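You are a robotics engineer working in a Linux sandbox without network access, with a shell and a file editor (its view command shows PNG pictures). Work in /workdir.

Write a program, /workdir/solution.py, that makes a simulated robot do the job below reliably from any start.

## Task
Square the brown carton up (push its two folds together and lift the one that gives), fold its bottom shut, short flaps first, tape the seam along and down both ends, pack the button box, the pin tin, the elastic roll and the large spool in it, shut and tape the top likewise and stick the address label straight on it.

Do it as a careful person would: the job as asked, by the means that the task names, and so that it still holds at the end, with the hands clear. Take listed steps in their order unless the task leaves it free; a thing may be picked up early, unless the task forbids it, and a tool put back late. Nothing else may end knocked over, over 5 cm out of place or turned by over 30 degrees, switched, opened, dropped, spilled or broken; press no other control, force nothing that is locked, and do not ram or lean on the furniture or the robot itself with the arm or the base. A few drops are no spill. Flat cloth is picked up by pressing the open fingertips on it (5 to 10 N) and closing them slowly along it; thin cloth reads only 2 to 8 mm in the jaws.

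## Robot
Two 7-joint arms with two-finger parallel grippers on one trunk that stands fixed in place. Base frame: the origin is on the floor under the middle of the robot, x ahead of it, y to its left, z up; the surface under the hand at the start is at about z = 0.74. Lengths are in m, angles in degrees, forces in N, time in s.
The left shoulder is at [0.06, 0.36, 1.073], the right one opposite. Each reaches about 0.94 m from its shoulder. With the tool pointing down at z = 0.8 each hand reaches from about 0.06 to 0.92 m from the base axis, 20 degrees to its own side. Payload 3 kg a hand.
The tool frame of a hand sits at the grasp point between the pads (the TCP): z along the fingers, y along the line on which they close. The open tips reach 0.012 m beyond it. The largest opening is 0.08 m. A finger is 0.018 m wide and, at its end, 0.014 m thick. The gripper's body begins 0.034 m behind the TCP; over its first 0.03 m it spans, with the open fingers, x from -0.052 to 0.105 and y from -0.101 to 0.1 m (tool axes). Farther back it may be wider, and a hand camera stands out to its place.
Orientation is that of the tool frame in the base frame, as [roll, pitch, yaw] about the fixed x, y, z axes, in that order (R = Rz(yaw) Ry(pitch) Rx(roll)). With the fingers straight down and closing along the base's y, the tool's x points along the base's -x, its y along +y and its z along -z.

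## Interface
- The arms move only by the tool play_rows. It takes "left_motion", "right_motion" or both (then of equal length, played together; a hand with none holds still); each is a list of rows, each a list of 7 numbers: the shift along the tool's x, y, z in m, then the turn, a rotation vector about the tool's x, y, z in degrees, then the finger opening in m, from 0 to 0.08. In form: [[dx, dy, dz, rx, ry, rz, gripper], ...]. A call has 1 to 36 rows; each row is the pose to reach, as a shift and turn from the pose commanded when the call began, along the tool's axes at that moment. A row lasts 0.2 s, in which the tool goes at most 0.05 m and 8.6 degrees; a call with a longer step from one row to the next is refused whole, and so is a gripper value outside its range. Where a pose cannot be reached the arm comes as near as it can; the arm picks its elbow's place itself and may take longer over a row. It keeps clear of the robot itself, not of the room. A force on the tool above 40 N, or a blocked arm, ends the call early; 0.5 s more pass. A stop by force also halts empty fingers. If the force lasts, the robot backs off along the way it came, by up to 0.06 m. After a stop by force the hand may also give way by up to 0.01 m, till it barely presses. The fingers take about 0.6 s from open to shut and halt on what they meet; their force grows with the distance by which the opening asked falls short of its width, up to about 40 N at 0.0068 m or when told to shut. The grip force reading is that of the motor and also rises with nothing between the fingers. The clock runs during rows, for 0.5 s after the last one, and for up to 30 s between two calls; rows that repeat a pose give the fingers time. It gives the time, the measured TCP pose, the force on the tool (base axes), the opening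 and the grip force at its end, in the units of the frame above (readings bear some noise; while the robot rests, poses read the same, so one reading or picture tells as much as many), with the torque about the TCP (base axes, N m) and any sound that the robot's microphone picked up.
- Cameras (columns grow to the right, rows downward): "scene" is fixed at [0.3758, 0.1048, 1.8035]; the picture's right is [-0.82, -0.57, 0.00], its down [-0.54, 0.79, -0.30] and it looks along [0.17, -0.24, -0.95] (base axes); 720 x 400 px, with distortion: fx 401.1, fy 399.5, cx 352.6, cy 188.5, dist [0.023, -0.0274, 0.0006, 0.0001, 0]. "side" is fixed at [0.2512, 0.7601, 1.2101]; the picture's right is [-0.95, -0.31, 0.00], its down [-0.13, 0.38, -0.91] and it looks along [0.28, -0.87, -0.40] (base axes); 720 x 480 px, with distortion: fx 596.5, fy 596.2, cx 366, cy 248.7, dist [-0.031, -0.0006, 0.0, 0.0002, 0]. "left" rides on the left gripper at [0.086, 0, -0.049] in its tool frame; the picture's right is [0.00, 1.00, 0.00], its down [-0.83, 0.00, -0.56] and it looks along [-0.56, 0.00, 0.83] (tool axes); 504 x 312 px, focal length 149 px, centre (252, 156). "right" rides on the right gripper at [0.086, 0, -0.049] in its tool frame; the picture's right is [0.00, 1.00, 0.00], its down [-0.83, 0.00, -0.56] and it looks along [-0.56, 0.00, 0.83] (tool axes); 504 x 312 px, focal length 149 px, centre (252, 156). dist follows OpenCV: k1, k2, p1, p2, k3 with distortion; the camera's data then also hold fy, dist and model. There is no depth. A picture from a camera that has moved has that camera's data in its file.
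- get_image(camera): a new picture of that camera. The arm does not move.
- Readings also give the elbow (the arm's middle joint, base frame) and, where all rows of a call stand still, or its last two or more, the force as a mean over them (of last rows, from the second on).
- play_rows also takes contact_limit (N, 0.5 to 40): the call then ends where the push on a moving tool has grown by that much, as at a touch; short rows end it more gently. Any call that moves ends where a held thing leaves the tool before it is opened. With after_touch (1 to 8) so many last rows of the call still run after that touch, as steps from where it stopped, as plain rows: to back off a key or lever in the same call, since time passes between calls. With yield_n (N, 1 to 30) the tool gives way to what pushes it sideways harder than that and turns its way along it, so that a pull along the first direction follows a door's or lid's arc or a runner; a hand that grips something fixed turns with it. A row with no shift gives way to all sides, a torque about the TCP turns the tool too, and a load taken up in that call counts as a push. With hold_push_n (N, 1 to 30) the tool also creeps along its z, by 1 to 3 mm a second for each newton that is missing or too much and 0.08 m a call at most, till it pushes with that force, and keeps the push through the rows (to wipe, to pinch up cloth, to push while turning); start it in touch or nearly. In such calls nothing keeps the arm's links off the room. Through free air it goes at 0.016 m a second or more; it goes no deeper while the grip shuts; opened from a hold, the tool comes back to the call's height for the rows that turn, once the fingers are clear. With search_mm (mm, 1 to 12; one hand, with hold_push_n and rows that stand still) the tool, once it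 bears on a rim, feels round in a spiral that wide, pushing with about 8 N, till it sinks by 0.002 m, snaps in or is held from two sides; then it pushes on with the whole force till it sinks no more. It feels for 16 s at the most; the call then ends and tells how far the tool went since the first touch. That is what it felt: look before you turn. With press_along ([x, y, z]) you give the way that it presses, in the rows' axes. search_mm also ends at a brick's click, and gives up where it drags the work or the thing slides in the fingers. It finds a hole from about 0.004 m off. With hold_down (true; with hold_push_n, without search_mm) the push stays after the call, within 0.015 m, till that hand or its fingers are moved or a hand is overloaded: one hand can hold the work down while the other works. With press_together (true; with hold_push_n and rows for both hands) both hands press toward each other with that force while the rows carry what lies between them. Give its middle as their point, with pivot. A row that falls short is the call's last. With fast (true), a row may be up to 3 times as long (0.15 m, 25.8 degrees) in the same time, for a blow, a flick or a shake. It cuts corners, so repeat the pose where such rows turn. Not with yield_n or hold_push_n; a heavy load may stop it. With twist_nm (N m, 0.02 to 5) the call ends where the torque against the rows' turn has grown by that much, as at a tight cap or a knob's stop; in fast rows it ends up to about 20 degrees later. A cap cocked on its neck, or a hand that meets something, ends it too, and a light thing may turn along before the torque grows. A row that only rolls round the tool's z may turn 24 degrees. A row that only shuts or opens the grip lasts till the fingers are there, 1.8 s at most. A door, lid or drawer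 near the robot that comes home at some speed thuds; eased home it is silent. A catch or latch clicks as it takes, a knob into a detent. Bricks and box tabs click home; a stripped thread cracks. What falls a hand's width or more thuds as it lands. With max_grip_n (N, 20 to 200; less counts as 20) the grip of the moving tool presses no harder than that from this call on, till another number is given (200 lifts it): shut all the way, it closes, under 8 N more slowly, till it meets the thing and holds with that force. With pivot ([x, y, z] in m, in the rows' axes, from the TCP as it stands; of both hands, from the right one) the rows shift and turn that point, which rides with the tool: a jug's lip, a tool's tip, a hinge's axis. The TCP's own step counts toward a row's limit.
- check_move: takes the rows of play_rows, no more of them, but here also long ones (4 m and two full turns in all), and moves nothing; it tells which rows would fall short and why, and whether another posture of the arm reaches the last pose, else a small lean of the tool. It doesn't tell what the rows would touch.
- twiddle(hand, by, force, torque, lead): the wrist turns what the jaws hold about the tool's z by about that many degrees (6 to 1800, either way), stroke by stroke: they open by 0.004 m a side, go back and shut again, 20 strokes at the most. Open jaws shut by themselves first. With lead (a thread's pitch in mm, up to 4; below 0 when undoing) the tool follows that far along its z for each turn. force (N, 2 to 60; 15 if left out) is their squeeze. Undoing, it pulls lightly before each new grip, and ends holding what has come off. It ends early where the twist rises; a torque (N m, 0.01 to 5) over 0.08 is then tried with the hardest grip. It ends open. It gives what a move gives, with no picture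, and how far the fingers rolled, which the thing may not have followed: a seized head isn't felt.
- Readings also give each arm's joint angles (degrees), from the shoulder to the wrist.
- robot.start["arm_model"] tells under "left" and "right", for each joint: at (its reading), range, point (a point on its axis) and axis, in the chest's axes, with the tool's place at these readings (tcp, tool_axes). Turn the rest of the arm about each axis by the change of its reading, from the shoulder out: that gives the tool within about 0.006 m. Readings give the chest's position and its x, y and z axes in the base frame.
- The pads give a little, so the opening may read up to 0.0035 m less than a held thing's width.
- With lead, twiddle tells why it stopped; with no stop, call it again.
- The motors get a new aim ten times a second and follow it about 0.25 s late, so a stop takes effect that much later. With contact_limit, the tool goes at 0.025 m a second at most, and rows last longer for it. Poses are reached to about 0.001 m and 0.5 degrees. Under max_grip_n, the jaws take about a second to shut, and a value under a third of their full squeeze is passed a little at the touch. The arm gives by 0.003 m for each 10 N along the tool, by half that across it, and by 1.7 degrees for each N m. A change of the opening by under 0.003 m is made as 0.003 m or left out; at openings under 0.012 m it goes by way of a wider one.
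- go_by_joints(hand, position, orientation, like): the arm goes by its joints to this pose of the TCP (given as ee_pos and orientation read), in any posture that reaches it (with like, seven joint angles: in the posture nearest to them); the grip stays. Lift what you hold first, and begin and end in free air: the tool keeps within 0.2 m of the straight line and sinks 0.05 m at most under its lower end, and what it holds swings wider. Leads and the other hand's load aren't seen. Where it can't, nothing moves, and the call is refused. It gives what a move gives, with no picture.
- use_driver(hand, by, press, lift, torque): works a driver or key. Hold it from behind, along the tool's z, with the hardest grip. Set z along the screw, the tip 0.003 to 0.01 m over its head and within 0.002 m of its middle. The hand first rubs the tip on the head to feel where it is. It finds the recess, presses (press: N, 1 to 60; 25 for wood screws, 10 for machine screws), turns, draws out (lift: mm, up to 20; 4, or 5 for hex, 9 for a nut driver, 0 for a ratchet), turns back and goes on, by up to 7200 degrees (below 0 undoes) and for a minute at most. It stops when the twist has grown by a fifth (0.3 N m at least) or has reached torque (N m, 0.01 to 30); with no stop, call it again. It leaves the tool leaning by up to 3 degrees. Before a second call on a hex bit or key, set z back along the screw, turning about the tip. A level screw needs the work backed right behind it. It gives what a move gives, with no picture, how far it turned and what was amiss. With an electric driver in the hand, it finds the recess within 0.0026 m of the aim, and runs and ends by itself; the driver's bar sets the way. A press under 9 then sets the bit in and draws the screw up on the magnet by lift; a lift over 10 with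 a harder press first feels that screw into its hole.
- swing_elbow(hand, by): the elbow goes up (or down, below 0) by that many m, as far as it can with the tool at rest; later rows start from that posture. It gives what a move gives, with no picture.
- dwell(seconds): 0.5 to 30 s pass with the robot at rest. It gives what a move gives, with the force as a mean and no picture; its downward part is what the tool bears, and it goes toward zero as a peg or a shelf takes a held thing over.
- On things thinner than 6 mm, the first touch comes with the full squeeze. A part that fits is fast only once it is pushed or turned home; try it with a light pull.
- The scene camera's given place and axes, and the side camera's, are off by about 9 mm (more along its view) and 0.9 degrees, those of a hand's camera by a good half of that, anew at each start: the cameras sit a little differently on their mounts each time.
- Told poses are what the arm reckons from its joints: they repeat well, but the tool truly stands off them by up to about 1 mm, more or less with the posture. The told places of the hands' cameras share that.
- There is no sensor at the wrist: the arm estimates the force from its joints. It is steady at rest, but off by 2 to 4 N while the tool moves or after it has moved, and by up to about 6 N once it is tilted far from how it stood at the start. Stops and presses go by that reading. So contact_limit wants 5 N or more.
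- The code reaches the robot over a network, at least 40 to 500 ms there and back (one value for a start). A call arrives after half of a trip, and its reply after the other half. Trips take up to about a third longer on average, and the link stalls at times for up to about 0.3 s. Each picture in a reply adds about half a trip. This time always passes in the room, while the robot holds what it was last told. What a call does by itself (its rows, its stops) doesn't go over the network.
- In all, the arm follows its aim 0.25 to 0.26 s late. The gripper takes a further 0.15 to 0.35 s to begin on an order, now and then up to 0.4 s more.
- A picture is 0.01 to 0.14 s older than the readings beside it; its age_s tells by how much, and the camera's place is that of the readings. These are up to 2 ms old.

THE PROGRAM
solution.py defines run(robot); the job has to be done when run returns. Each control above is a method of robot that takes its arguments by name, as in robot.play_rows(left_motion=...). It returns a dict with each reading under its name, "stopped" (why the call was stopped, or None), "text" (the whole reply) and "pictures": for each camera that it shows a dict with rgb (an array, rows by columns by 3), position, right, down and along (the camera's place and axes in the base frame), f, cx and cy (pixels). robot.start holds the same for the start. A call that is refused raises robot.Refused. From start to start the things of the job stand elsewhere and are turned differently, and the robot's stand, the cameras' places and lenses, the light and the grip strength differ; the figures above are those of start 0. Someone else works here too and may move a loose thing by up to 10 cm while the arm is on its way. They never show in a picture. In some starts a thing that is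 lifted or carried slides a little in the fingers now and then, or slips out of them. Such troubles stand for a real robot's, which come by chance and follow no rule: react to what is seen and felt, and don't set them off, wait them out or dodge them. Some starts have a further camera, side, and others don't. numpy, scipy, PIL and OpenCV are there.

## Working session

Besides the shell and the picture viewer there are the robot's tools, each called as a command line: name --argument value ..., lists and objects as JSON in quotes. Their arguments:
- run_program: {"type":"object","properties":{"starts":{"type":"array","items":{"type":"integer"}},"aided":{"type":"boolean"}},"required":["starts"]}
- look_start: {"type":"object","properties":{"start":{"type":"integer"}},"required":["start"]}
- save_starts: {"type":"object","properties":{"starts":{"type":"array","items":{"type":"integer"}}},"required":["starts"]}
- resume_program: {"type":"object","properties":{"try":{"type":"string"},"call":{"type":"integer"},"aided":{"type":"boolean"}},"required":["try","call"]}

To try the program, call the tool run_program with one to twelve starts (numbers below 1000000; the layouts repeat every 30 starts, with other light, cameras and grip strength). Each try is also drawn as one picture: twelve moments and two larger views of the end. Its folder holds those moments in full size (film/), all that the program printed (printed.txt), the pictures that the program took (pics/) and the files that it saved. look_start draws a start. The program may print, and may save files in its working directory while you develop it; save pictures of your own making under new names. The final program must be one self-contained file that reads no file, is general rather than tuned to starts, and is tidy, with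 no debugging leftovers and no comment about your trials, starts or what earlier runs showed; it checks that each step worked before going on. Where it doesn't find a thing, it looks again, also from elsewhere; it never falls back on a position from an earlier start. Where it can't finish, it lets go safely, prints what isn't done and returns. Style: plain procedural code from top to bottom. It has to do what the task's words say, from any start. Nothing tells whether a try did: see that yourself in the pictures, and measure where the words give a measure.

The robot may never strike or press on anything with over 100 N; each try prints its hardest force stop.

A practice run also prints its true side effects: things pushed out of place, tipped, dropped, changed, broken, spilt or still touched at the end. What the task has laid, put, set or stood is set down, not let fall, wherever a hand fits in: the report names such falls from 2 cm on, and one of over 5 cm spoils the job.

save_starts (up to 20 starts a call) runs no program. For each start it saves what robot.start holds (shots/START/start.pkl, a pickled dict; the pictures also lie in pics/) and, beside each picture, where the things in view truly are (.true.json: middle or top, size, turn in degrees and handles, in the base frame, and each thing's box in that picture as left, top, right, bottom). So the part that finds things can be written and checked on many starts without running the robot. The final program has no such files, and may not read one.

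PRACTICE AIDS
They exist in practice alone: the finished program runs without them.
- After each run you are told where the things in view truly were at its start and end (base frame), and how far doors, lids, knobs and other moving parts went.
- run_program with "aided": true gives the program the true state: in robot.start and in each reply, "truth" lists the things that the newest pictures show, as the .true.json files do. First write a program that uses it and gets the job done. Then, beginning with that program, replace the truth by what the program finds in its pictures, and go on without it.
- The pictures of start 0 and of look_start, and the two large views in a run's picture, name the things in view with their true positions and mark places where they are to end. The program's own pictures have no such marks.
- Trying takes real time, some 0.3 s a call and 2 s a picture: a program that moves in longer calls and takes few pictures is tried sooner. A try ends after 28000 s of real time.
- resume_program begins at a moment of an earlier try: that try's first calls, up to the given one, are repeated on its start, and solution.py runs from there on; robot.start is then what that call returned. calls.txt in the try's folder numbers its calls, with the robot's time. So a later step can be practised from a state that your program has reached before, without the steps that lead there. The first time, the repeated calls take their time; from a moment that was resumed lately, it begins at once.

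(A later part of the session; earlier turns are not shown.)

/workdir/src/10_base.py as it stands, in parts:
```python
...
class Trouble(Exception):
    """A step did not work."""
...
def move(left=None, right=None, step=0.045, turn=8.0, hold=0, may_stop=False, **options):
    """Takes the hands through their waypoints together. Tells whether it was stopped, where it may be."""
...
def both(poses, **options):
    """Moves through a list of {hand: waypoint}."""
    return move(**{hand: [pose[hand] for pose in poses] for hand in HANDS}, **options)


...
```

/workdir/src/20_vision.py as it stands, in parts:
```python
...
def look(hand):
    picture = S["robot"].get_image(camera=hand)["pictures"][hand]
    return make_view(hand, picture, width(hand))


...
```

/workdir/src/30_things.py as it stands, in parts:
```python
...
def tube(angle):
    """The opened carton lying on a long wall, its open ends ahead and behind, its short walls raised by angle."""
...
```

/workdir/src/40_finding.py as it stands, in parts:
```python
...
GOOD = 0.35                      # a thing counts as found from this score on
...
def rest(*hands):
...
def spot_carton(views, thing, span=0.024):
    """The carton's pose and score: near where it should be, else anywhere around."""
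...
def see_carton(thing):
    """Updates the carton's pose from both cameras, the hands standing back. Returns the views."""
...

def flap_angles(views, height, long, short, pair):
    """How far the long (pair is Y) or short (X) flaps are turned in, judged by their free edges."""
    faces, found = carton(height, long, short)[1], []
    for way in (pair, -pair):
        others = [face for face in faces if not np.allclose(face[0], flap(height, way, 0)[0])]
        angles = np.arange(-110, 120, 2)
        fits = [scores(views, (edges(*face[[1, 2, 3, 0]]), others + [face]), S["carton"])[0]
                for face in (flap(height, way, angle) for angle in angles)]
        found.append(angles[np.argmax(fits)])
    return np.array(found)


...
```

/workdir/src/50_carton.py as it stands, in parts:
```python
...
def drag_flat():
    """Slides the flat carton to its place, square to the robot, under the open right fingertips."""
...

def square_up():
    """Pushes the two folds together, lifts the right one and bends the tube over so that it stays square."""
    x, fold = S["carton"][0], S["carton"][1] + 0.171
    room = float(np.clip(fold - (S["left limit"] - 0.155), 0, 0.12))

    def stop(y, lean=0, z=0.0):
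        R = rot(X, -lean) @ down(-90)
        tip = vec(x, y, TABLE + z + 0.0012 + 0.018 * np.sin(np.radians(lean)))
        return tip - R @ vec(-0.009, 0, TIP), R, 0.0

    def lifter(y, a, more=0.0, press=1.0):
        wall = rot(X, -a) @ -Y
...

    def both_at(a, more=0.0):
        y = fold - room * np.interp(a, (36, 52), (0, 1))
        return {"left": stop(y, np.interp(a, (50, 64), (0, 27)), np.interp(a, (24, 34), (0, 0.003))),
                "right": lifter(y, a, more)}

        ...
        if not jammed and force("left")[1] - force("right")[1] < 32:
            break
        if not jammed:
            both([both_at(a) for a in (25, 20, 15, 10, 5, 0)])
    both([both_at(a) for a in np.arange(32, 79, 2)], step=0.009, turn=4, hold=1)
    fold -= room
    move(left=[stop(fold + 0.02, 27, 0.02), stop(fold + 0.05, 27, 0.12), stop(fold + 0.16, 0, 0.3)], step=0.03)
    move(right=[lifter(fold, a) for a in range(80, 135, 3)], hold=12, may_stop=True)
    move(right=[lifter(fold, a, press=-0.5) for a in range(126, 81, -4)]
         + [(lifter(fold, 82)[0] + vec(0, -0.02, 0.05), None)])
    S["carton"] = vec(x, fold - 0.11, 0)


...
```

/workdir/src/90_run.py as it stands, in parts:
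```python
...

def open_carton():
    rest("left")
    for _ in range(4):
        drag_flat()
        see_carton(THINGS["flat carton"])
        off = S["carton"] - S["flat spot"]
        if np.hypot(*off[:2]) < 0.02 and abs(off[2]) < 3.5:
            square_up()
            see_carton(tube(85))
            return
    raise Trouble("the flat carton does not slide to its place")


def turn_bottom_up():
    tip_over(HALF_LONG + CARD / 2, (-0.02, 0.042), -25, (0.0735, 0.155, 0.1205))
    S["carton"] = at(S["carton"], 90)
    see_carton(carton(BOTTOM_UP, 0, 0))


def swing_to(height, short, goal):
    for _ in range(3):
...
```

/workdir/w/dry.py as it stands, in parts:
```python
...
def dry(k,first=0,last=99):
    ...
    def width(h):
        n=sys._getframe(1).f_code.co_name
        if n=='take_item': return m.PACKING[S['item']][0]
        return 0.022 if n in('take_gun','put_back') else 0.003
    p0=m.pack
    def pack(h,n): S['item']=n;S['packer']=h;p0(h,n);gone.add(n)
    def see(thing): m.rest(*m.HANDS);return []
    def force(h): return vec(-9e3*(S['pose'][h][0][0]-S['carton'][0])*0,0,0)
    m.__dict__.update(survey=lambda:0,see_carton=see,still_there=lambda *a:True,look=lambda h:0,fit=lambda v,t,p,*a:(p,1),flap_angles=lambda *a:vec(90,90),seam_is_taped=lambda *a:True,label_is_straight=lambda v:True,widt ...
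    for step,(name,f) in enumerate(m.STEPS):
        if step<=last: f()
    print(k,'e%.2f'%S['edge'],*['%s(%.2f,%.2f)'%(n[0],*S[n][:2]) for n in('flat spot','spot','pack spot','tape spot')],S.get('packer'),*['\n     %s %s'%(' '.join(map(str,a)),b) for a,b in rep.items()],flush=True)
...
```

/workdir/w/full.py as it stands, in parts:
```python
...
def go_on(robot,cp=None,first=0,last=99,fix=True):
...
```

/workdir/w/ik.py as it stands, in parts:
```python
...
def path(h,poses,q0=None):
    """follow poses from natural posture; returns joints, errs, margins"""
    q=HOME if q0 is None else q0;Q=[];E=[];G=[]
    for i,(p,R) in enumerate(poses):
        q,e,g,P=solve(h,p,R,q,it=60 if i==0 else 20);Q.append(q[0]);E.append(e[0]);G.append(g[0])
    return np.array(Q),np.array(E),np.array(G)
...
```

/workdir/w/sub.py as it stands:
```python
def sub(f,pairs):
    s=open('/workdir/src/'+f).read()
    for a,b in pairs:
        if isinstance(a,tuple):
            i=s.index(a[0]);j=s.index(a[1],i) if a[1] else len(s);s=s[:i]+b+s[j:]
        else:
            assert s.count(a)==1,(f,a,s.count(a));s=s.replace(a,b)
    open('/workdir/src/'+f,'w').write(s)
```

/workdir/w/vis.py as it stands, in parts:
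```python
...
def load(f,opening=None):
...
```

```bash
cd /workdir/w && python3 - <<'E'
from sub import sub
sub('50_carton.py',[
(('def square_up','    room = float'),'''def square_up(opened):
    """Pushes the two folds together, lifts the right one and bends the tube over so that it stays square."""
    x, fold = S["carton"][0], S["carton"][1] + 0.102 + 0.069 * np.cos(np.radians(opened))
'''),
(('    def both_at','    move(right=[lifter(fold, a, press'),'''    def both_at(a, more=0.0, gap=0.0):
        y = fold - room * np.interp(a, (max(opened, 36), max(opened, 36) + 16), (0, 1))
        lean, z = np.interp(a, (50, 64, 78), (0, 27, 29)), np.interp(a, (24, 34, 64, 78), (0, 0.003, 0.003, 0.007))
        return {"left": stop(y + 0.45 * gap, lean, z), "right": lifter(y - gap, a, more)}

    clear = both_at(opened, gap=0.026)
    both([{hand: (p + rise * Z, R, 0.0) for hand, (p, R, _) in clear.items()} for rise in (0.2, 0.03)])
    for more in (0.0, 0.003, 0.005, None):
        both([clear], step=0.008)
        if more is None:
            raise Trouble("the carton's folds do not give")
        both([both_at(opened)], step=0.004, hold=1)
        if opened:
            break
        if not both([both_at(a, more) for a in np.arange(1, 31, 1.5)], hold=2, may_stop=True):
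            if force("left")[1] - force("right")[1] < 32:
                break
            both([both_at(a) for a in (25, 20, 15, 10, 5, 0)])
    both([both_at(a) for a in np.arange(opened or 32, 85, 2)], step=0.009, turn=4, hold=1)
    fold -= room
    move(left=[stop(fold + 0.02, 29, 0.02), stop(fold + 0.05, 27, 0.12), stop(fold + 0.16, 0, 0.3)], step=0.03)
    move(right=[lifter(fold, a) for a in range(86, 135, 3)], hold=12, may_stop=True)
'''),
('def stop(y, lean=0, z=0.0)','def stop(y, lean, z)'),
])
sub('40_finding.py',[('def flap_angles','''def see_tube():
    """Updates the pose of the carton that lies on a long wall, and returns how far its short walls have risen."""
    rest(*HANDS)
    views = [look(hand) for hand in HANDS]
    for angles in ((85,), (0, 16, 28, 42, 60)):
        (pose, score), angle = max(((spot_carton(views, tube(a)), a) for a in angles), key=lambda found: found[0][1])
        if score > GOOD:
            S["carton"] = pose
            return angle
    raise Trouble("the carton does not look as it should")


def flap_angles''')])
sub('90_run.py',[(('def open_carton','def turn_bottom_up'),'''def open_carton():
    rest("left")
    for _ in range(4):
        drag_flat()
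        see_carton(THINGS["flat carton"])
        off = S["carton"] - S["flat spot"]
        if np.hypot(*off[:2]) < 0.02 and abs(off[2]) < 3.5:
            break
    else:
        raise Trouble("the flat carton does not slide to its place")
    opened = 0
    for _ in range(3):
        square_up(opened)
        opened = see_tube()
        if opened > 70:
            return
    raise Trouble("the carton does not stay square")


''')])
E
cat > t2.py <<'E'
from vis import *
for run,pat in(('083_start6','p04[45]*see*'),('083_start28','p04[45]*see*')):
    vs=[load(f) for f in sorted(glob.glob(f'/workdir/runs/{run}/{pat}.pkl'))]
    print(len(vs),[(a,np.round(p,3),round(s,2)) for a in (0,16,28,42,60,85) for p,s in [spot_carton(vs,tube(a))]])
E
python3 t2.py; sed -i 's/m.__dict__.update(survey=lambda:0,/m.__dict__.update(see_tube=lambda:(see(0),85)[1],survey=lambda:0,/' dry.py; python3 dry.py 6 7 16
cat > ../solution.py <<'E'
import sys;sys.path.insert(0,'/workdir/w')
import full
def run(robot): full.go_on(robot,fix=False)
E
```

```text
1 [(0, array([ 0.379, -0.328,  0.127]), np.float64(0.24)), (16, array([ 0.387, -0.326,  0.249]), np.float64(0.31)), (28, array([ 0.396, -0.32 , -0.974]), np.float64(0.42)), (42, array([ 0.4  , -0.341,  0.078]), np.float64(0.36)), (60, array([  0.36 ,  -0.391, -16.435]), np.float64(0.24)), (85, array([ 0.384, -0.347,  0.108]), np.float64(0.16))]
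2 [(0, array([  0.375,  -0.233, -10.986]), np.float64(0.13)), (16, array([ 0.375, -0.249, -3.298]), np.float64(0.18)), (28, array([ 0.375, -0.243,  0.517]), np.float64(0.19)), (42, array([ 0.383, -0.214,  0.281]), np.float64(0.25)), (60, array([ 0.412, -0.241,  0.537]), np.float64(0.27)), (85, array([ 0.395, -0.212,  0.41 ]), np.float64(0.49))]
6 e0.29 f(0.40,-0.27) s(0.46,-0.25) p(0.46,-0.24) t(0.53,-0.20) left 
     1 square_up r tape gun (0, (0.4, -0.46, 0.75), 'q', (0.019, -0.099, -0.037)) 
     2 tip_over r tape gun (-13, (0.5, -0.38, 0.88), 'q', (-0.031, 0.086, -0.078)) 
     5 tip_over l large spool (0, (0.48, -0.15, 0.82), 'q', (-0.043, -0.011, -0.127))
7 e0.49 f(0.60,-0.32) s(0.61,-0.30) p(0.58,-0.29) t(0.62,-0.25) right 
     2 rest l IK (13, (0.64, -0.14, 1.05), (21, 39, 8, 86, 89, 72, 119))
16 e0.39 f(0.50,-0.17) s(0.51,-0.13) p(0.48,-0.16) t(0.58,-0.20) left
```

run_program --starts '[6,28,16,7,1,20,21,0]' --aided true

```text
start 6: the program ran to its end; ended at 73 s after 39 calls; force stops 1, the hardest at 40 N; side effects: np carton back is still touched; np carton left is still touched; picture: runs/084_start6/film.png
truly, at the start (base frame, m): brown carton middle [0.464, -0.192, 0.742], turned -62.0 degrees; button box middle [0.4, 0.102, 0.76], turned -86.0 degrees; brown carton inside top [0.424, -0.213, 0.813], turned -62.0 degrees; pin tin middle [0.402, -0.002, 0.758], turned -94.0 degrees; elastic roll middle [0.488, 0.104, 0.76], turned -89.0 degrees; large spool middle [0.49, 0.0, 0.776], turned -89.0 degrees; address label middle [0.624, 0.046, 0.815], turned -95.0 degrees; brown carton back wall middle [0.529, -0.316, 0.751], turned to 178.0 degrees (shut 90.0, open 0.0); brown carton back top flap middle [0.605,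 -0.276, 0.751], turned to 0.0 degrees (shut 90.0, open 0.0); brown carton back bottom flap middle [0.452, -0.356, 0.751], turned to 0.0 degrees (shut 90.0, open 0.0); red tape gun middle [0.489, -0.536, 0.769], turned 13.0 degrees; grey cardigan middle [0.645, 0.259, 0.768], its own corners (two of the hem, then the upper outer ends) [[0.653, 0.333, 0.743], [0.715, 0.18, 0.743], [0.644, 0.205, 0.745], [0.588, 0.261, 0.742]], the middle of its top edge [0.703, 0.287, 0.742], 16% lying open; label feeder middle [0.65, 0.043, 0.777], turned -95.0 degrees; carton leaflet middle [0.862, -0.378, 0.873], turned -86.0 degrees; notions board middle [0.445, 0.051, 0.744], turned -89.0 degrees; brown carton front top flap middle [0.54, -0.152, 0.742], turned to 0.0 degrees (shut 90.0, open 0.0)
truly, at the end (base frame, m): brown carton middle [0.4, -0.299, 0.742], turned -89.0 degrees; button box middle [0.4, 0.102, 0.76], turned -86.0 degrees; brown carton inside top [0.355, -0.3, 0.813], turned -89.0 degrees; pin tin middle [0.402, -0.002, 0.758], turned -94.0 degrees; elastic roll middle [0.488, 0.104, 0.76], turned -89.0 degrees; large spool middle [0.49, 0.0, 0.776], turned -89.0 degrees; address label middle [0.624, 0.046, 0.815], turned -95.0 degrees; brown carton left wall middle [0.399, -0.21, 0.813], turned to 79.6 degrees (shut 90.0, open 0.0); brown carton right wall middle [0.401, -0.414, 0.812], turned to 79.6 degrees (shut 90.0, open 0.0); brown carton left bottom flap middle [0.316, -0.211, 0.813], turned to -0.0 degrees (shut 90.0, open 0.0); brown carton left top flap middle [0.481, -0.209, 0.813], turned to -0.0 degrees (shut 90.0, open 0.0); brown carton back wall middle [0.4, -0.324, 0.883], turned to 100.4 degrees (shut 90.0, open 0.0); brown carton right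 bottom flap middle [0.319, -0.415, 0.812], turned to 0.0 degrees (shut 90.0, open 0.0); brown carton right top flap middle [0.484, -0.413, 0.812], turned to 0.0 degrees (shut 90.0, open 0.0); brown carton back bottom flap middle [0.314, -0.325, 0.883], turned to 0.0 degrees (shut 90.0, open 0.0); brown carton back top flap middle [0.487, -0.323, 0.883], turned to 0.0 degrees (shut 90.0, open 0.0)
truly, parts that move: brown carton back wall turns from 90 (shut) to 0 (open) degrees: 178 at the start, 94.5 to 178 on the way, 100.4 at the end; brown carton back top flap turns from 90 (shut) to 0 (open) degrees: 0 at the start, 0 to 0 on the way, 0 at the end; brown carton back bottom flap turns from 90 (shut) to 0 (open) degrees: 0 at the start, 0 to 0 on the way, 0 at the end; brown carton front top flap turns from 90 (shut) to 0 (open) degrees: 0 at the start, 0 to 0.1 on the way, 0.1 at the end; brown carton front bottom flap turns from 90 (shut) to 0 (open) degrees: 0 at the start, 0 to 0.1 on the way, 0.1 at the end; brown carton left bottom flap turns from 90 (shut) to 0 (open) degrees: 0 at the start, 0 to 0 on the way, -0 at the end; brown carton left wall turns from 90 (shut) to 0 (open) degrees: 2 at the start, 2 to 85.6 on the way, 79.6 at the end; brown carton left top flap turns from 90 (shut) to 0 (open) degrees: 0 at the start, 0 to 0 on the way, -0 at the end
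TROUBLE in squaring the carton up call 37 : stopped in row 2 (right hand): the force on the tool passed its limit at 40 N (the readings are from after the stop); the commanded pose is now the measured one ['open_carton:1364', 'square_up:907', 'move:185']
cps {1: 15} t=72

start 28: the program ran to its end; ended at 918 s after 383 calls; force stops 0; side effects: np label is still touched; button box was let fall 4 cm into its place; pin tin was let fall 4 cm into its place; elastic roll was let fall 4 cm into its place; picture: runs/084_start28/film.png
truly, at the start (base frame, m): brown carton middle [0.474, -0.131, 0.742], turned -70.0 degrees; button box middle [0.396, 0.202, 0.76], turned -87.0 degrees; brown carton inside top [0.432, -0.146, 0.813], turned -70.0 degrees; pin tin middle [0.396, 0.098, 0.758], turned -95.0 degrees; elastic roll middle [0.484, 0.202, 0.76], turned -90.0 degrees; large spool middle [0.484, 0.098, 0.776], turned -90.0 degrees; address label middle [0.609, 0.158, 0.815], turned -123.0 degrees; label feeder middle [0.63, 0.144, 0.777], turned -123.0 degrees; brown carton back top flap middle [0.603, -0.233, 0.751], turned to 0.0 degrees (shut 90.0, open 0.0); grey cardigan middle [0.645, 0.359, 0.768], its own corners (two of the hem, then the upper outer ends) [[0.653, 0.433, 0.743], [0.715, 0.28, 0.743], [0.644, 0.305, 0.745], [0.588, 0.361, 0.742]], the middle of its top edge [0.702, 0.387, 0.742], 16% lying open; brown carton back wall middle [0.522, -0.262, 0.751], turned to 178.0 degrees (shut 90.0, open 0.0); brown carton front top flap middle [0.555, -0.101, 0.742], turned to 0.0 degrees (shut 90.0, open 0.0); notions board middle [0.44, 0.15, 0.744], turned -90.0 degrees; brown carton left top flap middle [0.541, -0.074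, 0.748], turned to 0.0 degrees (shut 90.0, open 0.0); carton leaflet middle [0.904, -0.214, 0.873], turned -91.0 degrees; brown carton left wall middle [0.464, -0.103, 0.748], turned to 2.0 degrees (shut 90.0, open 0.0)
truly, at the end (base frame, m): brown carton middle [0.514, -0.14, 0.792], turned 16.0 degrees; button box middle [0.588, -0.179, 0.759], turned 18.0 degrees; brown carton inside top [0.534, -0.208, 0.748], turned 16.0 degrees; pin tin middle [0.469, -0.216, 0.757], turned -161.0 degrees; elastic roll middle [0.539, -0.233, 0.756], turned -28.0 degrees; large spool middle [0.524, -0.183, 0.772], turned -73.0 degrees; address label middle [0.573, -0.103, 0.943], turned -87.0 degrees; brown carton front top flap middle [0.524, -0.174, 0.843], turned to 90.3 degrees (shut 90.0, open 0.0); brown carton right top flap middle [0.599, -0.19, 0.839], turned to 90.0 degrees (shut 90.0, open 0.0); brown carton back top flap middle [0.546, -0.243, 0.843], turned to 90.1 degrees (shut 90.0, open 0.0); brown carton left top flap middle [0.472, -0.227, 0.839], turned to 90.0 degrees (shut 90.0, open 0.0); brown carton right wall middle [0.633, -0.179, 0.792], turned to 89.2 degrees (shut 90.0, open 0.0); brown carton front bottom flap middle [0.524, -0.174, 0.742], turned to 90.1 degrees (shut 90.0, open 0.0); brown carton left wall middle [0.437, -0.237, 0.792], turned to 89.2 degrees (shut 90.0, open 0.0); brown carton back wall middle [0.556, -0.277, 0.792], turned to 90.8 degrees (shut 90.0, open 0.0); brown carton left bottom flap middle [0.472, -0.227, 0.745], turned to 89.7 degrees (shut 90.0, open 0.0)
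truly, parts that move: brown carton back top flap turns from 90 (shut) to 0 (open) degrees: 0 at the start, -158.1 to 90.3 on the way, 90.1 at the end; brown carton back wall turns from 90 (shut) to 0 (open) degrees: 178 at the start, 45 to 178 on the way, 90.8 at the end; brown carton front top flap turns from 90 (shut) to 0 (open) degrees: 0 at the start, -145.2 to 90.3 on the way, 90.3 at the end; brown carton left top flap turns from 90 (shut) to 0 (open) degrees: 0 at the start, 0 to 146.6 on the way, 90 at the end; brown carton left wall turns from 90 (shut) to 0 (open) degrees: 2 at the start, 2 to 135 on the way, 89.2 at the end; brown carton back bottom flap turns from 90 (shut) to 0 (open) degrees: 0 at the start, -0.7 to 90.6 on the way, 90.1 at the end; brown carton front bottom flap turns from 90 (shut) to 0 (open) degrees: 0 at the start, 0 to 90.5 on the way, 90.1 at the end; brown carton left bottom flap turns from 90 (shut) to 0 (open) degrees: 0 at the start, 0 to 150.4 on the way, 89.7 at the end
TROUBLE in labelling call 381 : a pose is out of reach ['stick_label:1454', 'lay_label:1323', 'move:185']
cps {1: 15, 2: 45, 3: 58, 4: 108, 5: 151, 6: 172, 7: 242, 8: 276, 9: 326, 10: 368} t=917

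start 16: the program ran to its end; ended at 16 s after 17 calls; force stops 0; side effects: none; picture: runs/084_start16/film.png
truly, at the start (base frame, m): brown carton middle [0.622, -0.071, 0.742], turned -116.0 degrees; button box middle [0.612, 0.222, 0.76], turned 171.0 degrees; brown carton inside top [0.582, -0.051, 0.813], turned -116.0 degrees; pin tin middle [0.511, 0.244, 0.758], turned 163.0 degrees; elastic roll middle [0.593, 0.136, 0.76], turned 168.0 degrees; large spool middle [0.492, 0.159, 0.776], turned 168.0 degrees; address label middle [0.725, 0.176, 0.815], turned -95.0 degrees; brown carton back top flap middle [0.639, -0.234, 0.751], turned to 0.0 degrees (shut 90.0, open 0.0); brown carton back wall middle [0.561, -0.197, 0.751], turned to 178.0 degrees (shut 90.0, open 0.0); grey cardigan middle [0.745, 0.409, 0.768], its own corners (two of the hem, then the upper outer ends) [[0.753, 0.483, 0.743], [0.815, 0.33, 0.743], [0.744, 0.355, 0.745], [0.688, 0.411, 0.742]], the middle of its top edge [0.802, 0.437, 0.742], 16% lying open; brown carton front top flap middle [0.699, -0.108, 0.742], turned to 0.0 degrees (shut 90.0, open 0.0); red tape gun middle [0.626, -0.417, 0.769], turned 9.0 degrees; brown carton left top flap middle [0.709, -0.079, 0.748], turned to 0.0 degrees (shut 90.0, open 0.0); brown carton back bottom flap middle [0.483, -0.159, 0.751], turned to 0.0 degrees (shut 90.0, open 0.0); brown carton left wall middle [0.635, -0.043, 0.748], turned to 2.0 degrees (shut 90.0, open 0.0); notions board middle [0.552, 0.19, 0.744], turned 168.0 degrees
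truly, at the end (base frame, m): brown carton middle [0.622, -0.071, 0.742], turned -116.0 degrees; button box middle [0.612, 0.222, 0.76], turned 171.0 degrees; brown carton inside top [0.582, -0.051, 0.813], turned -116.0 degrees; pin tin middle [0.511, 0.244, 0.758], turned 163.0 degrees; elastic roll middle [0.593, 0.136, 0.76], turned 168.0 degrees; large spool middle [0.492, 0.159, 0.776], turned 168.0 degrees; address label middle [0.725, 0.176, 0.815], turned -95.0 degrees; red tape gun middle [0.626, -0.417, 0.769], turned 9.0 degrees; brown carton left bottom flap middle [0.561, -0.008, 0.748], turned to 0.0 degrees (shut 90.0, open 0.0); brown carton left wall middle [0.635, -0.043, 0.748], turned to 2.0 degrees (shut 90.0, open 0.0); brown carton front bottom flap middle [0.544, -0.033, 0.742], turned to 0.0 degrees (shut 90.0, open 0.0); brown carton left top flap middle [0.709, -0.079, 0.748], turned to 0.0 degrees (shut 90.0, open 0.0); brown carton back bottom flap middle [0.483, -0.159, 0.751], turned to 0.0 degrees (shut 90.0, open 0.0); brown carton front top flap middle [0.699, -0.108, 0.742], turned to 0.0 degrees (shut 90.0, open 0.0); brown carton back wall middle [0.561, -0.197, 0.751], turned to 178.0 degrees (shut 90.0, open 0.0); brown carton right bottom flap middle [0.474, -0.188, 0.744], turned to -0.0 degrees (shut 90.0, open 0.0)
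truly, parts that move: brown carton back top flap turns from 90 (shut) to 0 (open) degrees: 0 at the start, 0 to 0 on the way, 0 at the end; brown carton back wall turns from 90 (shut) to 0 (open) degrees: 178 at the start, 178 to 178 on the way, 178 at the end; brown carton front top flap turns from 90 (shut) to 0 (open) degrees: 0 at the start, 0 to 0 on the way, 0 at the end; brown carton left top flap turns from 90 (shut) to 0 (open) degrees: 0 at the start, 0 to 0 on the way, 0 at the end; brown carton back bottom flap turns from 90 (shut) to 0 (open) degrees: 0 at the start, 0 to 0 on the way, 0 at the end; brown carton left wall turns from 90 (shut) to 0 (open) degrees: 2 at the start, 2 to 2 on the way, 2 at the end; brown carton right bottom flap turns from 90 (shut) to 0 (open) degrees: -0 at the start, -0 to -0 on the way, -0 at the end; brown carton left bottom flap turns from 90 (shut) to 0 (open) degrees: 0 at the start, 0 to 0 on the way, 0 at the end
TROUBLE in finding the things call 15 : the flat carton is not to be seen ['find_things:1348', 'survey:691']
cps {} t=14

start 7: the program ran to its end; ended at 709 s after 337 calls; force stops 0; side effects: button box was let fall 4 cm into its place; pin tin was let fall 4 cm into its place; elastic roll was let fall 4 cm into its place; picture: runs/084_start7/film.png
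truly, at the start (base frame, m): brown carton middle [0.651, -0.278, 0.742], turned -44.0 degrees; button box middle [0.596, 0.052, 0.76], turned -87.0 degrees; brown carton inside top [0.62, -0.31, 0.813], turned -44.0 degrees; pin tin middle [0.596, -0.052, 0.758], turned -95.0 degrees; elastic roll middle [0.684, 0.052, 0.76], turned -90.0 degrees; large spool middle [0.684, -0.052, 0.776], turned -90.0 degrees; address label middle [0.834, -0.014, 0.815], turned -104.0 degrees; brown carton left bottom flap middle [0.572, -0.316, 0.748], turned to 0.0 degrees (shut 90.0, open 0.0); brown carton front bottom flap middle [0.591, -0.34, 0.742], turned to 0.0 degrees (shut 90.0, open 0.0); brown carton left wall middle [0.629, -0.257, 0.748], turned to 2.0 degrees (shut 90.0, open 0.0); brown carton back bottom flap middle [0.692, -0.437, 0.751], turned to 0.0 degrees (shut 90.0, open 0.0); brown carton back wall middle [0.752, -0.375, 0.751], turned to 178.0 degrees (shut 90.0, open 0.0); notions board middle [0.64, 0.0, 0.744], turned -90.0 degrees; brown carton left top flap middle [0.687, -0.197, 0.748], turned to 0.0 degrees (shut 90.0, open 0.0); brown carton front top flap middle [0.711, -0.215, 0.742], turned to 0.0 degrees (shut 90.0, open 0.0); brown carton back top flap middle [0.812, -0.312, 0.751], turned to 0.0 degrees (shut 90.0, open 0.0)
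truly, at the end (base frame, m): brown carton middle [0.601, -0.236, 0.792], turned 1.0 degrees; button box middle [0.664, -0.319, 0.759], turned -178.0 degrees; brown carton inside top [0.601, -0.307, 0.748], turned 1.0 degrees; pin tin middle [0.548, -0.325, 0.757], turned -178.0 degrees; elastic roll middle [0.601, -0.289, 0.756], turned -133.0 degrees; large spool middle [0.684, -0.051, 0.776], turned -90.0 degrees; address label middle [0.834, -0.014, 0.815], turned -104.0 degrees; brown carton right top flap middle [0.705, -0.306, 0.875], turned to -0.0 degrees (shut 90.0, open 0.0); brown carton front top flap middle [0.6, -0.2, 0.844], turned to -88.3 degrees (shut 90.0, open 0.0); brown carton left top flap middle [0.502, -0.309, 0.875], turned to 0.2 degrees (shut 90.0, open 0.0); brown carton right wall middle [0.705, -0.306, 0.792], turned to 88.2 degrees (shut 90.0, open 0.0); brown carton back top flap middle [0.607, -0.415, 0.844], turned to -88.6 degrees (shut 90.0, open 0.0); brown carton back wall middle [0.606, -0.379, 0.792], turned to 91.8 degrees (shut 90.0, open 0.0); brown carton left wall middle [0.502, -0.309, 0.792], turned to 88.2 degrees (shut 90.0, open 0.0); brown carton front bottom flap middle [0.601, -0.271, 0.742], turned to 90.2 degrees (shut 90.0, open 0.0); brown carton right bottom flap middle [0.67, -0.308, 0.746], turned to 89.9 degrees (shut 90.0, open 0.0)
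truly, parts that move: brown carton left bottom flap turns from 90 (shut) to 0 (open) degrees: 0 at the start, 0 to 149.8 on the way, 89.9 at the end; brown carton front bottom flap turns from 90 (shut) to 0 (open) degrees: 0 at the start, 0 to 90.3 on the way, 90.2 at the end; brown carton left wall turns from 90 (shut) to 0 (open) degrees: 2 at the start, 2 to 134.7 on the way, 88.2 at the end; brown carton back bottom flap turns from 90 (shut) to 0 (open) degrees: 0 at the start, -0.1 to 90.4 on the way, 90 at the end; brown carton back wall turns from 90 (shut) to 0 (open) degrees: 178 at the start, 45.3 to 178 on the way, 91.8 at the end; brown carton left top flap turns from 90 (shut) to 0 (open) degrees: 0 at the start, 0 to 0.2 on the way, 0.2 at the end; brown carton front top flap turns from 90 (shut) to 0 (open) degrees: 0 at the start, -151.3 to 3.1 on the way, -88.3 at the end; brown carton back top flap turns from 90 (shut) to 0 (open) degrees: 0 at the start, -151.7 to 6.5 on the way, -88.6 at the end
TROUBLE in packing call 335 : the large spool does not stay where it is seen ['pack_all:1440', 'pack:1267', 'take_item:1231']
cps {1: 15, 2: 72, 3: 85, 4: 135, 5: 180, 6: 201} t=707

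start 1: the program ran to its end; ended at 830 s after 377 calls; force stops 0; side effects: button box was let fall 4 cm into its place; pin tin was let fall 3 cm into its place; elastic roll was let fall 3 cm into its place; picture: runs/084_start1/film.png
truly, at the start (base frame, m): brown carton middle [0.622, -0.143, 0.742], turned -96.0 degrees; button box middle [0.599, 0.195, 0.76], turned -104.0 degrees; brown carton inside top [0.577, -0.138, 0.813], turned -96.0 degrees; pin tin middle [0.569, 0.095, 0.758], turned -112.0 degrees; elastic roll middle [0.683, 0.169, 0.76], turned -107.0 degrees; large spool middle [0.653, 0.07, 0.776], turned -107.0 degrees; address label middle [0.841, 0.005, 0.815], turned -64.0 degrees; notions board middle [0.626, 0.132, 0.744], turned -107.0 degrees; brown carton back wall middle [0.608, -0.282, 0.751], turned to 178.0 degrees (shut 90.0, open 0.0); brown carton back top flap middle [0.694, -0.291, 0.751], turned to 0.0 degrees (shut 90.0, open 0.0); brown carton left wall middle [0.625, -0.113, 0.748], turned to 2.0 degrees (shut 90.0, open 0.0); brown carton back bottom flap middle [0.522, -0.273, 0.751], turned to 0.0 degrees (shut 90.0, open 0.0); brown carton right wall middle [0.605, -0.312, 0.744], turned to 2.0 degrees (shut 90.0, open 0.0); brown carton front top flap middle [0.708, -0.151, 0.742], turned to 0.0 degrees (shut 90.0, open 0.0); brown carton left top flap middle [0.707, -0.121, 0.748], turned to 0.0 degrees (shut 90.0, open 0.0); grey cardigan middle [0.845, 0.259, 0.768], its own corners (two of the hem, then the upper outer ends) [[0.853, 0.333, 0.743], [0.915, 0.18, 0.743], [0.844, 0.205, 0.745], [0.788, 0.261, 0.742]], the middle of its top edge [0.903, 0.287, 0.742], 16% lying open
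truly, at the end (base frame, m): brown carton middle [0.631, -0.13, 0.792], turned -6.0 degrees; button box middle [0.682, -0.196, 0.759], turned -6.0 degrees; brown carton inside top [0.623, -0.201, 0.748], turned -6.0 degrees; pin tin middle [0.566, -0.181, 0.757], turned 175.0 degrees; elastic roll middle [0.618, -0.223, 0.756], turned -114.0 degrees; large spool middle [0.624, -0.172, 0.772], turned -114.0 degrees; address label middle [0.841, 0.005, 0.815], turned -64.0 degrees; notions board middle [0.626, 0.132, 0.744], turned -107.0 degrees; red tape gun middle [0.726, -0.609, 0.769], turned 11.0 degrees; brown carton back top flap middle [0.62, -0.237, 0.843], turned to 90.2 degrees (shut 90.0, open 0.0); brown carton front top flap middle [0.627, -0.165, 0.843], turned to 90.3 degrees (shut 90.0, open 0.0); brown carton back wall middle [0.616, -0.273, 0.792], turned to 90.8 degrees (shut 90.0, open 0.0); brown carton left top flap middle [0.558, -0.194, 0.839], turned to 90.0 degrees (shut 90.0, open 0.0); brown carton right top flap middle [0.689, -0.209, 0.839], turned to 90.0 degrees (shut 90.0, open 0.0); grey cardigan middle [0.845, 0.259, 0.768], its own corners (two of the hem, then the upper outer ends) [[0.853, 0.333, 0.743], [0.915, 0.18, 0.743], [0.844, 0.205, 0.745], [0.788, 0.261, 0.742]], the middle of its top edge [0.903, 0.287, 0.742], 16% lying open; brown carton left wall middle [0.522, -0.19, 0.792], turned to 89.2 degrees (shut 90.0, open 0.0)
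truly, parts that move: brown carton back wall turns from 90 (shut) to 0 (open) degrees: 178 at the start, 45.2 to 178 on the way, 90.8 at the end; brown carton back top flap turns from 90 (shut) to 0 (open) degrees: 0 at the start, -156.8 to 90.3 on the way, 90.2 at the end; brown carton left wall turns from 90 (shut) to 0 (open) degrees: 2 at the start, 2 to 134.8 on the way, 89.2 at the end; brown carton back bottom flap turns from 90 (shut) to 0 (open) degrees: 0 at the start, 0 to 90.4 on the way, 90 at the end; brown carton right wall turns from 90 (shut) to 0 (open) degrees: 2 at the start, 2 to 134.8 on the way, 89.2 at the end; brown carton front top flap turns from 90 (shut) to 0 (open) degrees: 0 at the start, -146.6 to 90.3 on the way, 90.3 at the end; brown carton left top flap turns from 90 (shut) to 0 (open) degrees: 0 at the start, 0 to 147.8 on the way, 90 at the end; brown carton right bottom flap turns from 90 (shut) to 0 (open) degrees: -0 at the start, -0 to 147.7 on the way, 89.7 at the end
TROUBLE in taping its top call 375 : no tape is to be seen on the seam ['<lambda>:1482', 'tape_shut:1421']
cps {1: 15, 2: 44, 3: 57, 4: 106, 5: 151, 6: 172, 7: 252, 8: 286, 9: 335} t=829

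start 20: the program ran to its end; ended at 333 s after 153 calls; force stops 0; side effects: none; picture: runs/084_start20/film.png
truly, at the start (base frame, m): brown carton middle [0.48, -0.15, 0.742], turned -90.0 degrees; button box middle [0.508, 0.112, 0.76], turned 168.0 degrees; brown carton inside top [0.435, -0.15, 0.813], turned -90.0 degrees; pin tin middle [0.408, 0.138, 0.758], turned 160.0 degrees; elastic roll middle [0.486, 0.026, 0.76], turned 165.0 degrees; large spool middle [0.386, 0.053, 0.776], turned 165.0 degrees; address label middle [0.619, 0.07, 0.815], turned -90.0 degrees; grey cardigan middle [0.645, 0.309, 0.768], its own corners (two of the hem, then the upper outer ends) [[0.653, 0.383, 0.743], [0.715, 0.23, 0.743], [0.644, 0.255, 0.745], [0.588, 0.311, 0.742]], the middle of its top edge [0.702, 0.337, 0.742], 16% lying open; brown carton back top flap middle [0.566, -0.29, 0.751], turned to 0.0 degrees (shut 90.0, open 0.0); brown carton back wall middle [0.48, -0.29, 0.751], turned to 178.0 degrees (shut 90.0, open 0.0); label feeder middle [0.645, 0.07, 0.777], turned -90.0 degrees; brown carton back bottom flap middle [0.394, -0.29, 0.751], turned to 0.0 degrees (shut 90.0, open 0.0); brown carton front top flap middle [0.566, -0.15, 0.742], turned to 0.0 degrees (shut 90.0, open 0.0); brown carton left top flap middle [0.562, -0.12, 0.748], turned to 0.0 degrees (shut 90.0, open 0.0); brown carton left wall middle [0.48, -0.12, 0.748], turned to 2.0 degrees (shut 90.0, open 0.0); notions board middle [0.447, 0.082, 0.744], turned 165.0 degrees
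truly, at the end (base frame, m): brown carton middle [0.514, -0.135, 0.861], turned -162.0 degrees; button box middle [0.508, 0.112, 0.76], turned 168.0 degrees; brown carton inside top [0.536, -0.203, 0.906], turned -162.0 degrees; pin tin middle [0.408, 0.138, 0.758], turned 160.0 degrees; elastic roll middle [0.486, 0.026, 0.76], turned 165.0 degrees; large spool middle [0.386, 0.053, 0.776], turned 165.0 degrees; address label middle [0.619, 0.07, 0.815], turned -90.0 degrees; red tape gun middle [0.511, -0.519, 0.769], turned 10.0 degrees; notions board middle [0.447, 0.082, 0.744], turned 165.0 degrees; label feeder middle [0.645, 0.07, 0.777], turned -90.0 degrees; brown carton front bottom flap middle [0.525, -0.169, 0.912], turned to 90.3 degrees (shut 90.0, open 0.0); brown carton back bottom flap middle [0.544, -0.238, 0.912], turned to 90.1 degrees (shut 90.0, open 0.0); brown carton back wall middle [0.555, -0.272, 0.861], turned to 91.4 degrees (shut 90.0, open 0.0); brown carton right bottom flap middle [0.472, -0.224, 0.908], turned to 90.0 degrees (shut 90.0, open 0.0); brown carton left bottom flap middle [0.598, -0.183, 0.908], turned to 90.0 degrees (shut 90.0, open 0.0); brown carton right wall middle [0.438, -0.235, 0.861], turned to 88.6 degrees (shut 90.0, open 0.0)
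truly, parts that move: brown carton back top flap turns from 90 (shut) to 0 (open) degrees: 0 at the start, -0.4 to 5.5 on the way, 0.6 at the end; brown carton back wall turns from 90 (shut) to 0 (open) degrees: 178 at the start, 45.4 to 178 on the way, 91.4 at the end; brown carton back bottom flap turns from 90 (shut) to 0 (open) degrees: 0 at the start, -0.4 to 90.4 on the way, 90.1 at the end; brown carton front top flap turns from 90 (shut) to 0 (open) degrees: 0 at the start, 0 to 2.7 on the way, 1.7 at the end; brown carton left top flap turns from 90 (shut) to 0 (open) degrees: 0 at the start, 0 to 0 on the way, 0 at the end; brown carton left wall turns from 90 (shut) to 0 (open) degrees: 2 at the start, 2 to 134.6 on the way, 88.6 at the end; brown carton front bottom flap turns from 90 (shut) to 0 (open) degrees: 0 at the start, 0 to 90.3 on the way, 90.3 at the end; brown carton left bottom flap turns from 90 (shut) to 0 (open) degrees: 0 at the start, 0 to 148.2 on the way, 90 at the end
TROUBLE in taping its bottom call 151 : no tape is to be seen on the seam ['<lambda>:1477', 'tape_shut:1421']
cps {1: 15, 2: 45, 3: 58, 4: 108} t=332

start 21: the program ran to its end; ended at 365 s after 154 calls; force stops 0; side effects: none; picture: runs/084_start21/film.png
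truly, at the start (base frame, m): brown carton middle [0.609, -0.282, 0.742], turned -71.0 degrees; button box middle [0.496, 0.052, 0.76], turned -87.0 degrees; brown carton inside top [0.566, -0.296, 0.813], turned -71.0 degrees; pin tin middle [0.496, -0.052, 0.758], turned -95.0 degrees; elastic roll middle [0.584, 0.052, 0.76], turned -90.0 degrees; large spool middle [0.584, -0.052, 0.776], turned -90.0 degrees; address label middle [0.7, -0.041, 0.815], turned -78.0 degrees; brown carton left bottom flap middle [0.521, -0.28, 0.748], turned to 0.0 degrees (shut 90.0, open 0.0); brown carton front bottom flap middle [0.527, -0.31, 0.742], turned to 0.0 degrees (shut 90.0, open 0.0); grey cardigan middle [0.745, 0.209, 0.768], its own corners (two of the hem, then the upper outer ends) [[0.753, 0.283, 0.743], [0.815, 0.13, 0.743], [0.744, 0.155, 0.745], [0.688, 0.211, 0.742]], the middle of its top edge [0.803, 0.237, 0.742], 16% lying open; label feeder middle [0.725, -0.035, 0.777], turned -78.0 degrees; brown carton left wall middle [0.599, -0.253, 0.748], turned to 2.0 degrees (shut 90.0, open 0.0); notions board middle [0.54, 0.0, 0.744], turned -90.0 degrees; brown carton back bottom flap middle [0.572, -0.442, 0.751], turned to 0.0 degrees (shut 90.0, open 0.0); brown carton back wall middle [0.654, -0.414, 0.751], turned to 178.0 degrees (shut 90.0, open 0.0); brown carton left top flap middle [0.677, -0.227, 0.748], turned to 0.0 degrees (shut 90.0, open 0.0)
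truly, at the end (base frame, m): brown carton middle [0.579, -0.195, 0.861], turned -174.0 degrees; button box middle [0.496, 0.052, 0.76], turned -87.0 degrees; brown carton inside top [0.587, -0.267, 0.906], turned -174.0 degrees; pin tin middle [0.496, -0.052, 0.758], turned -95.0 degrees; elastic roll middle [0.584, 0.052, 0.76], turned -90.0 degrees; large spool middle [0.584, -0.052, 0.776], turned -90.0 degrees; address label middle [0.7, -0.041, 0.815], turned -78.0 degrees; red tape gun middle [0.629, -0.65, 0.769], turned 5.0 degrees; notions board middle [0.54, 0.0, 0.744], turned -90.0 degrees; brown carton front bottom flap middle [0.583, -0.231, 0.912], turned to 90.3 degrees (shut 90.0, open 0.0); brown carton back wall middle [0.59, -0.339, 0.861], turned to 91.8 degrees (shut 90.0, open 0.0); brown carton back bottom flap middle [0.586, -0.303, 0.912], turned to 90.1 degrees (shut 90.0, open 0.0); label feeder middle [0.725, -0.035, 0.777], turned -78.0 degrees; brown carton right bottom flap middle [0.519, -0.275, 0.908], turned to 90.0 degrees (shut 90.0, open 0.0); brown carton left bottom flap middle [0.65, -0.259, 0.908], turned to 90.0 degrees (shut 90.0, open 0.0); grey cardigan middle [0.745, 0.209, 0.768], its own corners (two of the hem, then the upper outer ends) [[0.753, 0.283, 0.743], [0.815, 0.13, 0.743], [0.744, 0.155, 0.745], [0.688, 0.211, 0.742]], the middle of its top edge [0.803, 0.237, 0.742], 16% lying open
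truly, parts that move: brown carton left bottom flap turns from 90 (shut) to 0 (open) degrees: 0 at the start, 0 to 152.1 on the way, 90 at the end; brown carton front bottom flap turns from 90 (shut) to 0 (open) degrees: 0 at the start, -0.1 to 90.3 on the way, 90.3 at the end; brown carton left wall turns from 90 (shut) to 0 (open) degrees: 2 at the start, 2 to 134.7 on the way, 88.2 at the end; brown carton back bottom flap turns from 90 (shut) to 0 (open) degrees: 0 at the start, -1.5 to 90.4 on the way, 90.1 at the end; brown carton back wall turns from 90 (shut) to 0 (open) degrees: 178 at the start, 45.3 to 178 on the way, 91.8 at the end; brown carton left top flap turns from 90 (shut) to 0 (open) degrees: 0 at the start, 0 to 0 on the way, 0 at the end; brown carton front top flap turns from 90 (shut) to 0 (open) degrees: 0 at the start, 0 to 2.4 on the way, 2 at the end; brown carton right bottom flap turns from 90 (shut) to 0 (open) degrees: -0 at the start, -0 to 152.9 on the way, 90 at the end
TROUBLE in taping its bottom call 152 : no tape is to be seen on the seam ['<lambda>:1477', 'tape_shut:1421']
cps {1: 15, 2: 45, 3: 58, 4: 108} t=362

start 0: the program ran to its end; ended at 327 s after 152 calls; force stops 0; side effects: none; picture: runs/084_start0/film.png
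truly, at the start (base frame, m): brown carton middle [0.58, -0.15, 0.742], turned -90.0 degrees; button box middle [0.453, 0.183, 0.76], turned -11.0 degrees; brown carton inside top [0.535, -0.15, 0.813], turned -90.0 degrees; pin tin middle [0.554, 0.158, 0.758], turned -19.0 degrees; elastic roll middle [0.474, 0.268, 0.76], turned -14.0 degrees; large spool middle [0.575, 0.244, 0.776], turned -14.0 degrees; address label middle [0.719, 0.07, 0.815], turned -90.0 degrees; notions board middle [0.514, 0.213, 0.744], turned -14.0 degrees; grey cardigan middle [0.745, 0.309, 0.768], its own corners (two of the hem, then the upper outer ends) [[0.753, 0.383, 0.743], [0.815, 0.23, 0.743], [0.744, 0.255, 0.745], [0.688, 0.311, 0.742]], the middle of its top edge [0.802, 0.337, 0.742], 16% lying open; brown carton back top flap middle [0.666, -0.29, 0.751], turned to 0.0 degrees (shut 90.0, open 0.0); brown carton back wall middle [0.58, -0.29, 0.751], turned to 178.0 degrees (shut 90.0, open 0.0); brown carton back bottom flap middle [0.494, -0.29, 0.751], turned to 0.0 degrees (shut 90.0, open 0.0); label feeder middle [0.745, 0.07, 0.777], turned -90.0 degrees; brown carton front top flap middle [0.666, -0.15, 0.742], turned to 0.0 degrees (shut 90.0, open 0.0); brown carton left top flap middle [0.662, -0.12, 0.748], turned to 0.0 degrees (shut 90.0, open 0.0); brown carton left wall middle [0.58, -0.12, 0.748], turned to 2.0 degrees (shut 90.0, open 0.0)
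truly, at the end (base frame, m): brown carton middle [0.575, -0.129, 0.861], turned -175.0 degrees; button box middle [0.453, 0.183, 0.76], turned -11.0 degrees; brown carton inside top [0.581, -0.201, 0.906], turned -175.0 degrees; pin tin middle [0.554, 0.158, 0.758], turned -19.0 degrees; elastic roll middle [0.474, 0.268, 0.76], turned -14.0 degrees; large spool middle [0.575, 0.244, 0.776], turned -14.0 degrees; address label middle [0.719, 0.07, 0.815], turned -90.0 degrees; red tape gun middle [0.61, -0.52, 0.769], turned 10.0 degrees; notions board middle [0.514, 0.213, 0.744], turned -14.0 degrees; brown carton back wall middle [0.587, -0.273, 0.861], turned to 90.4 degrees (shut 90.0, open 0.0); brown carton front bottom flap middle [0.578, -0.165, 0.912], turned to 90.3 degrees (shut 90.0, open 0.0); brown carton back bottom flap middle [0.583, -0.237, 0.912], turned to 90.1 degrees (shut 90.0, open 0.0); brown carton right bottom flap middle [0.515, -0.207, 0.908], turned to 90.0 degrees (shut 90.0, open 0.0); label feeder middle [0.745, 0.07, 0.777], turned -90.0 degrees; brown carton left bottom flap middle [0.646, -0.195, 0.908], turned to 90.0 degrees (shut 90.0, open 0.0); brown carton right wall middle [0.479, -0.21, 0.861], turned to 89.6 degrees (shut 90.0, open 0.0)
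truly, parts that move: brown carton back top flap turns from 90 (shut) to 0 (open) degrees: 0 at the start, -0.3 to 1.4 on the way, 0.6 at the end; brown carton back wall turns from 90 (shut) to 0 (open) degrees: 178 at the start, 45.8 to 178 on the way, 90.4 at the end; brown carton back bottom flap turns from 90 (shut) to 0 (open) degrees: 0 at the start, -0.3 to 90.3 on the way, 90.1 at the end; brown carton front top flap turns from 90 (shut) to 0 (open) degrees: 0 at the start, 0 to 1.2 on the way, 0.7 at the end; brown carton left top flap turns from 90 (shut) to 0 (open) degrees: 0 at the start, 0 to 0 on the way, 0 at the end; brown carton left wall turns from 90 (shut) to 0 (open) degrees: 2 at the start, 2 to 134.2 on the way, 89.6 at the end; brown carton front bottom flap turns from 90 (shut) to 0 (open) degrees: 0 at the start, -0.1 to 90.3 on the way, 90.3 at the end; brown carton left bottom flap turns from 90 (shut) to 0 (open) degrees: 0 at the start, 0 to 147.7 on the way, 90 at the end
TROUBLE in taping its bottom call 150 : no tape is to be seen on the seam ['<lambda>:1477', 'tape_shut:1421']
cps {1: 15, 2: 45, 3: 58, 4: 108} t=326
```

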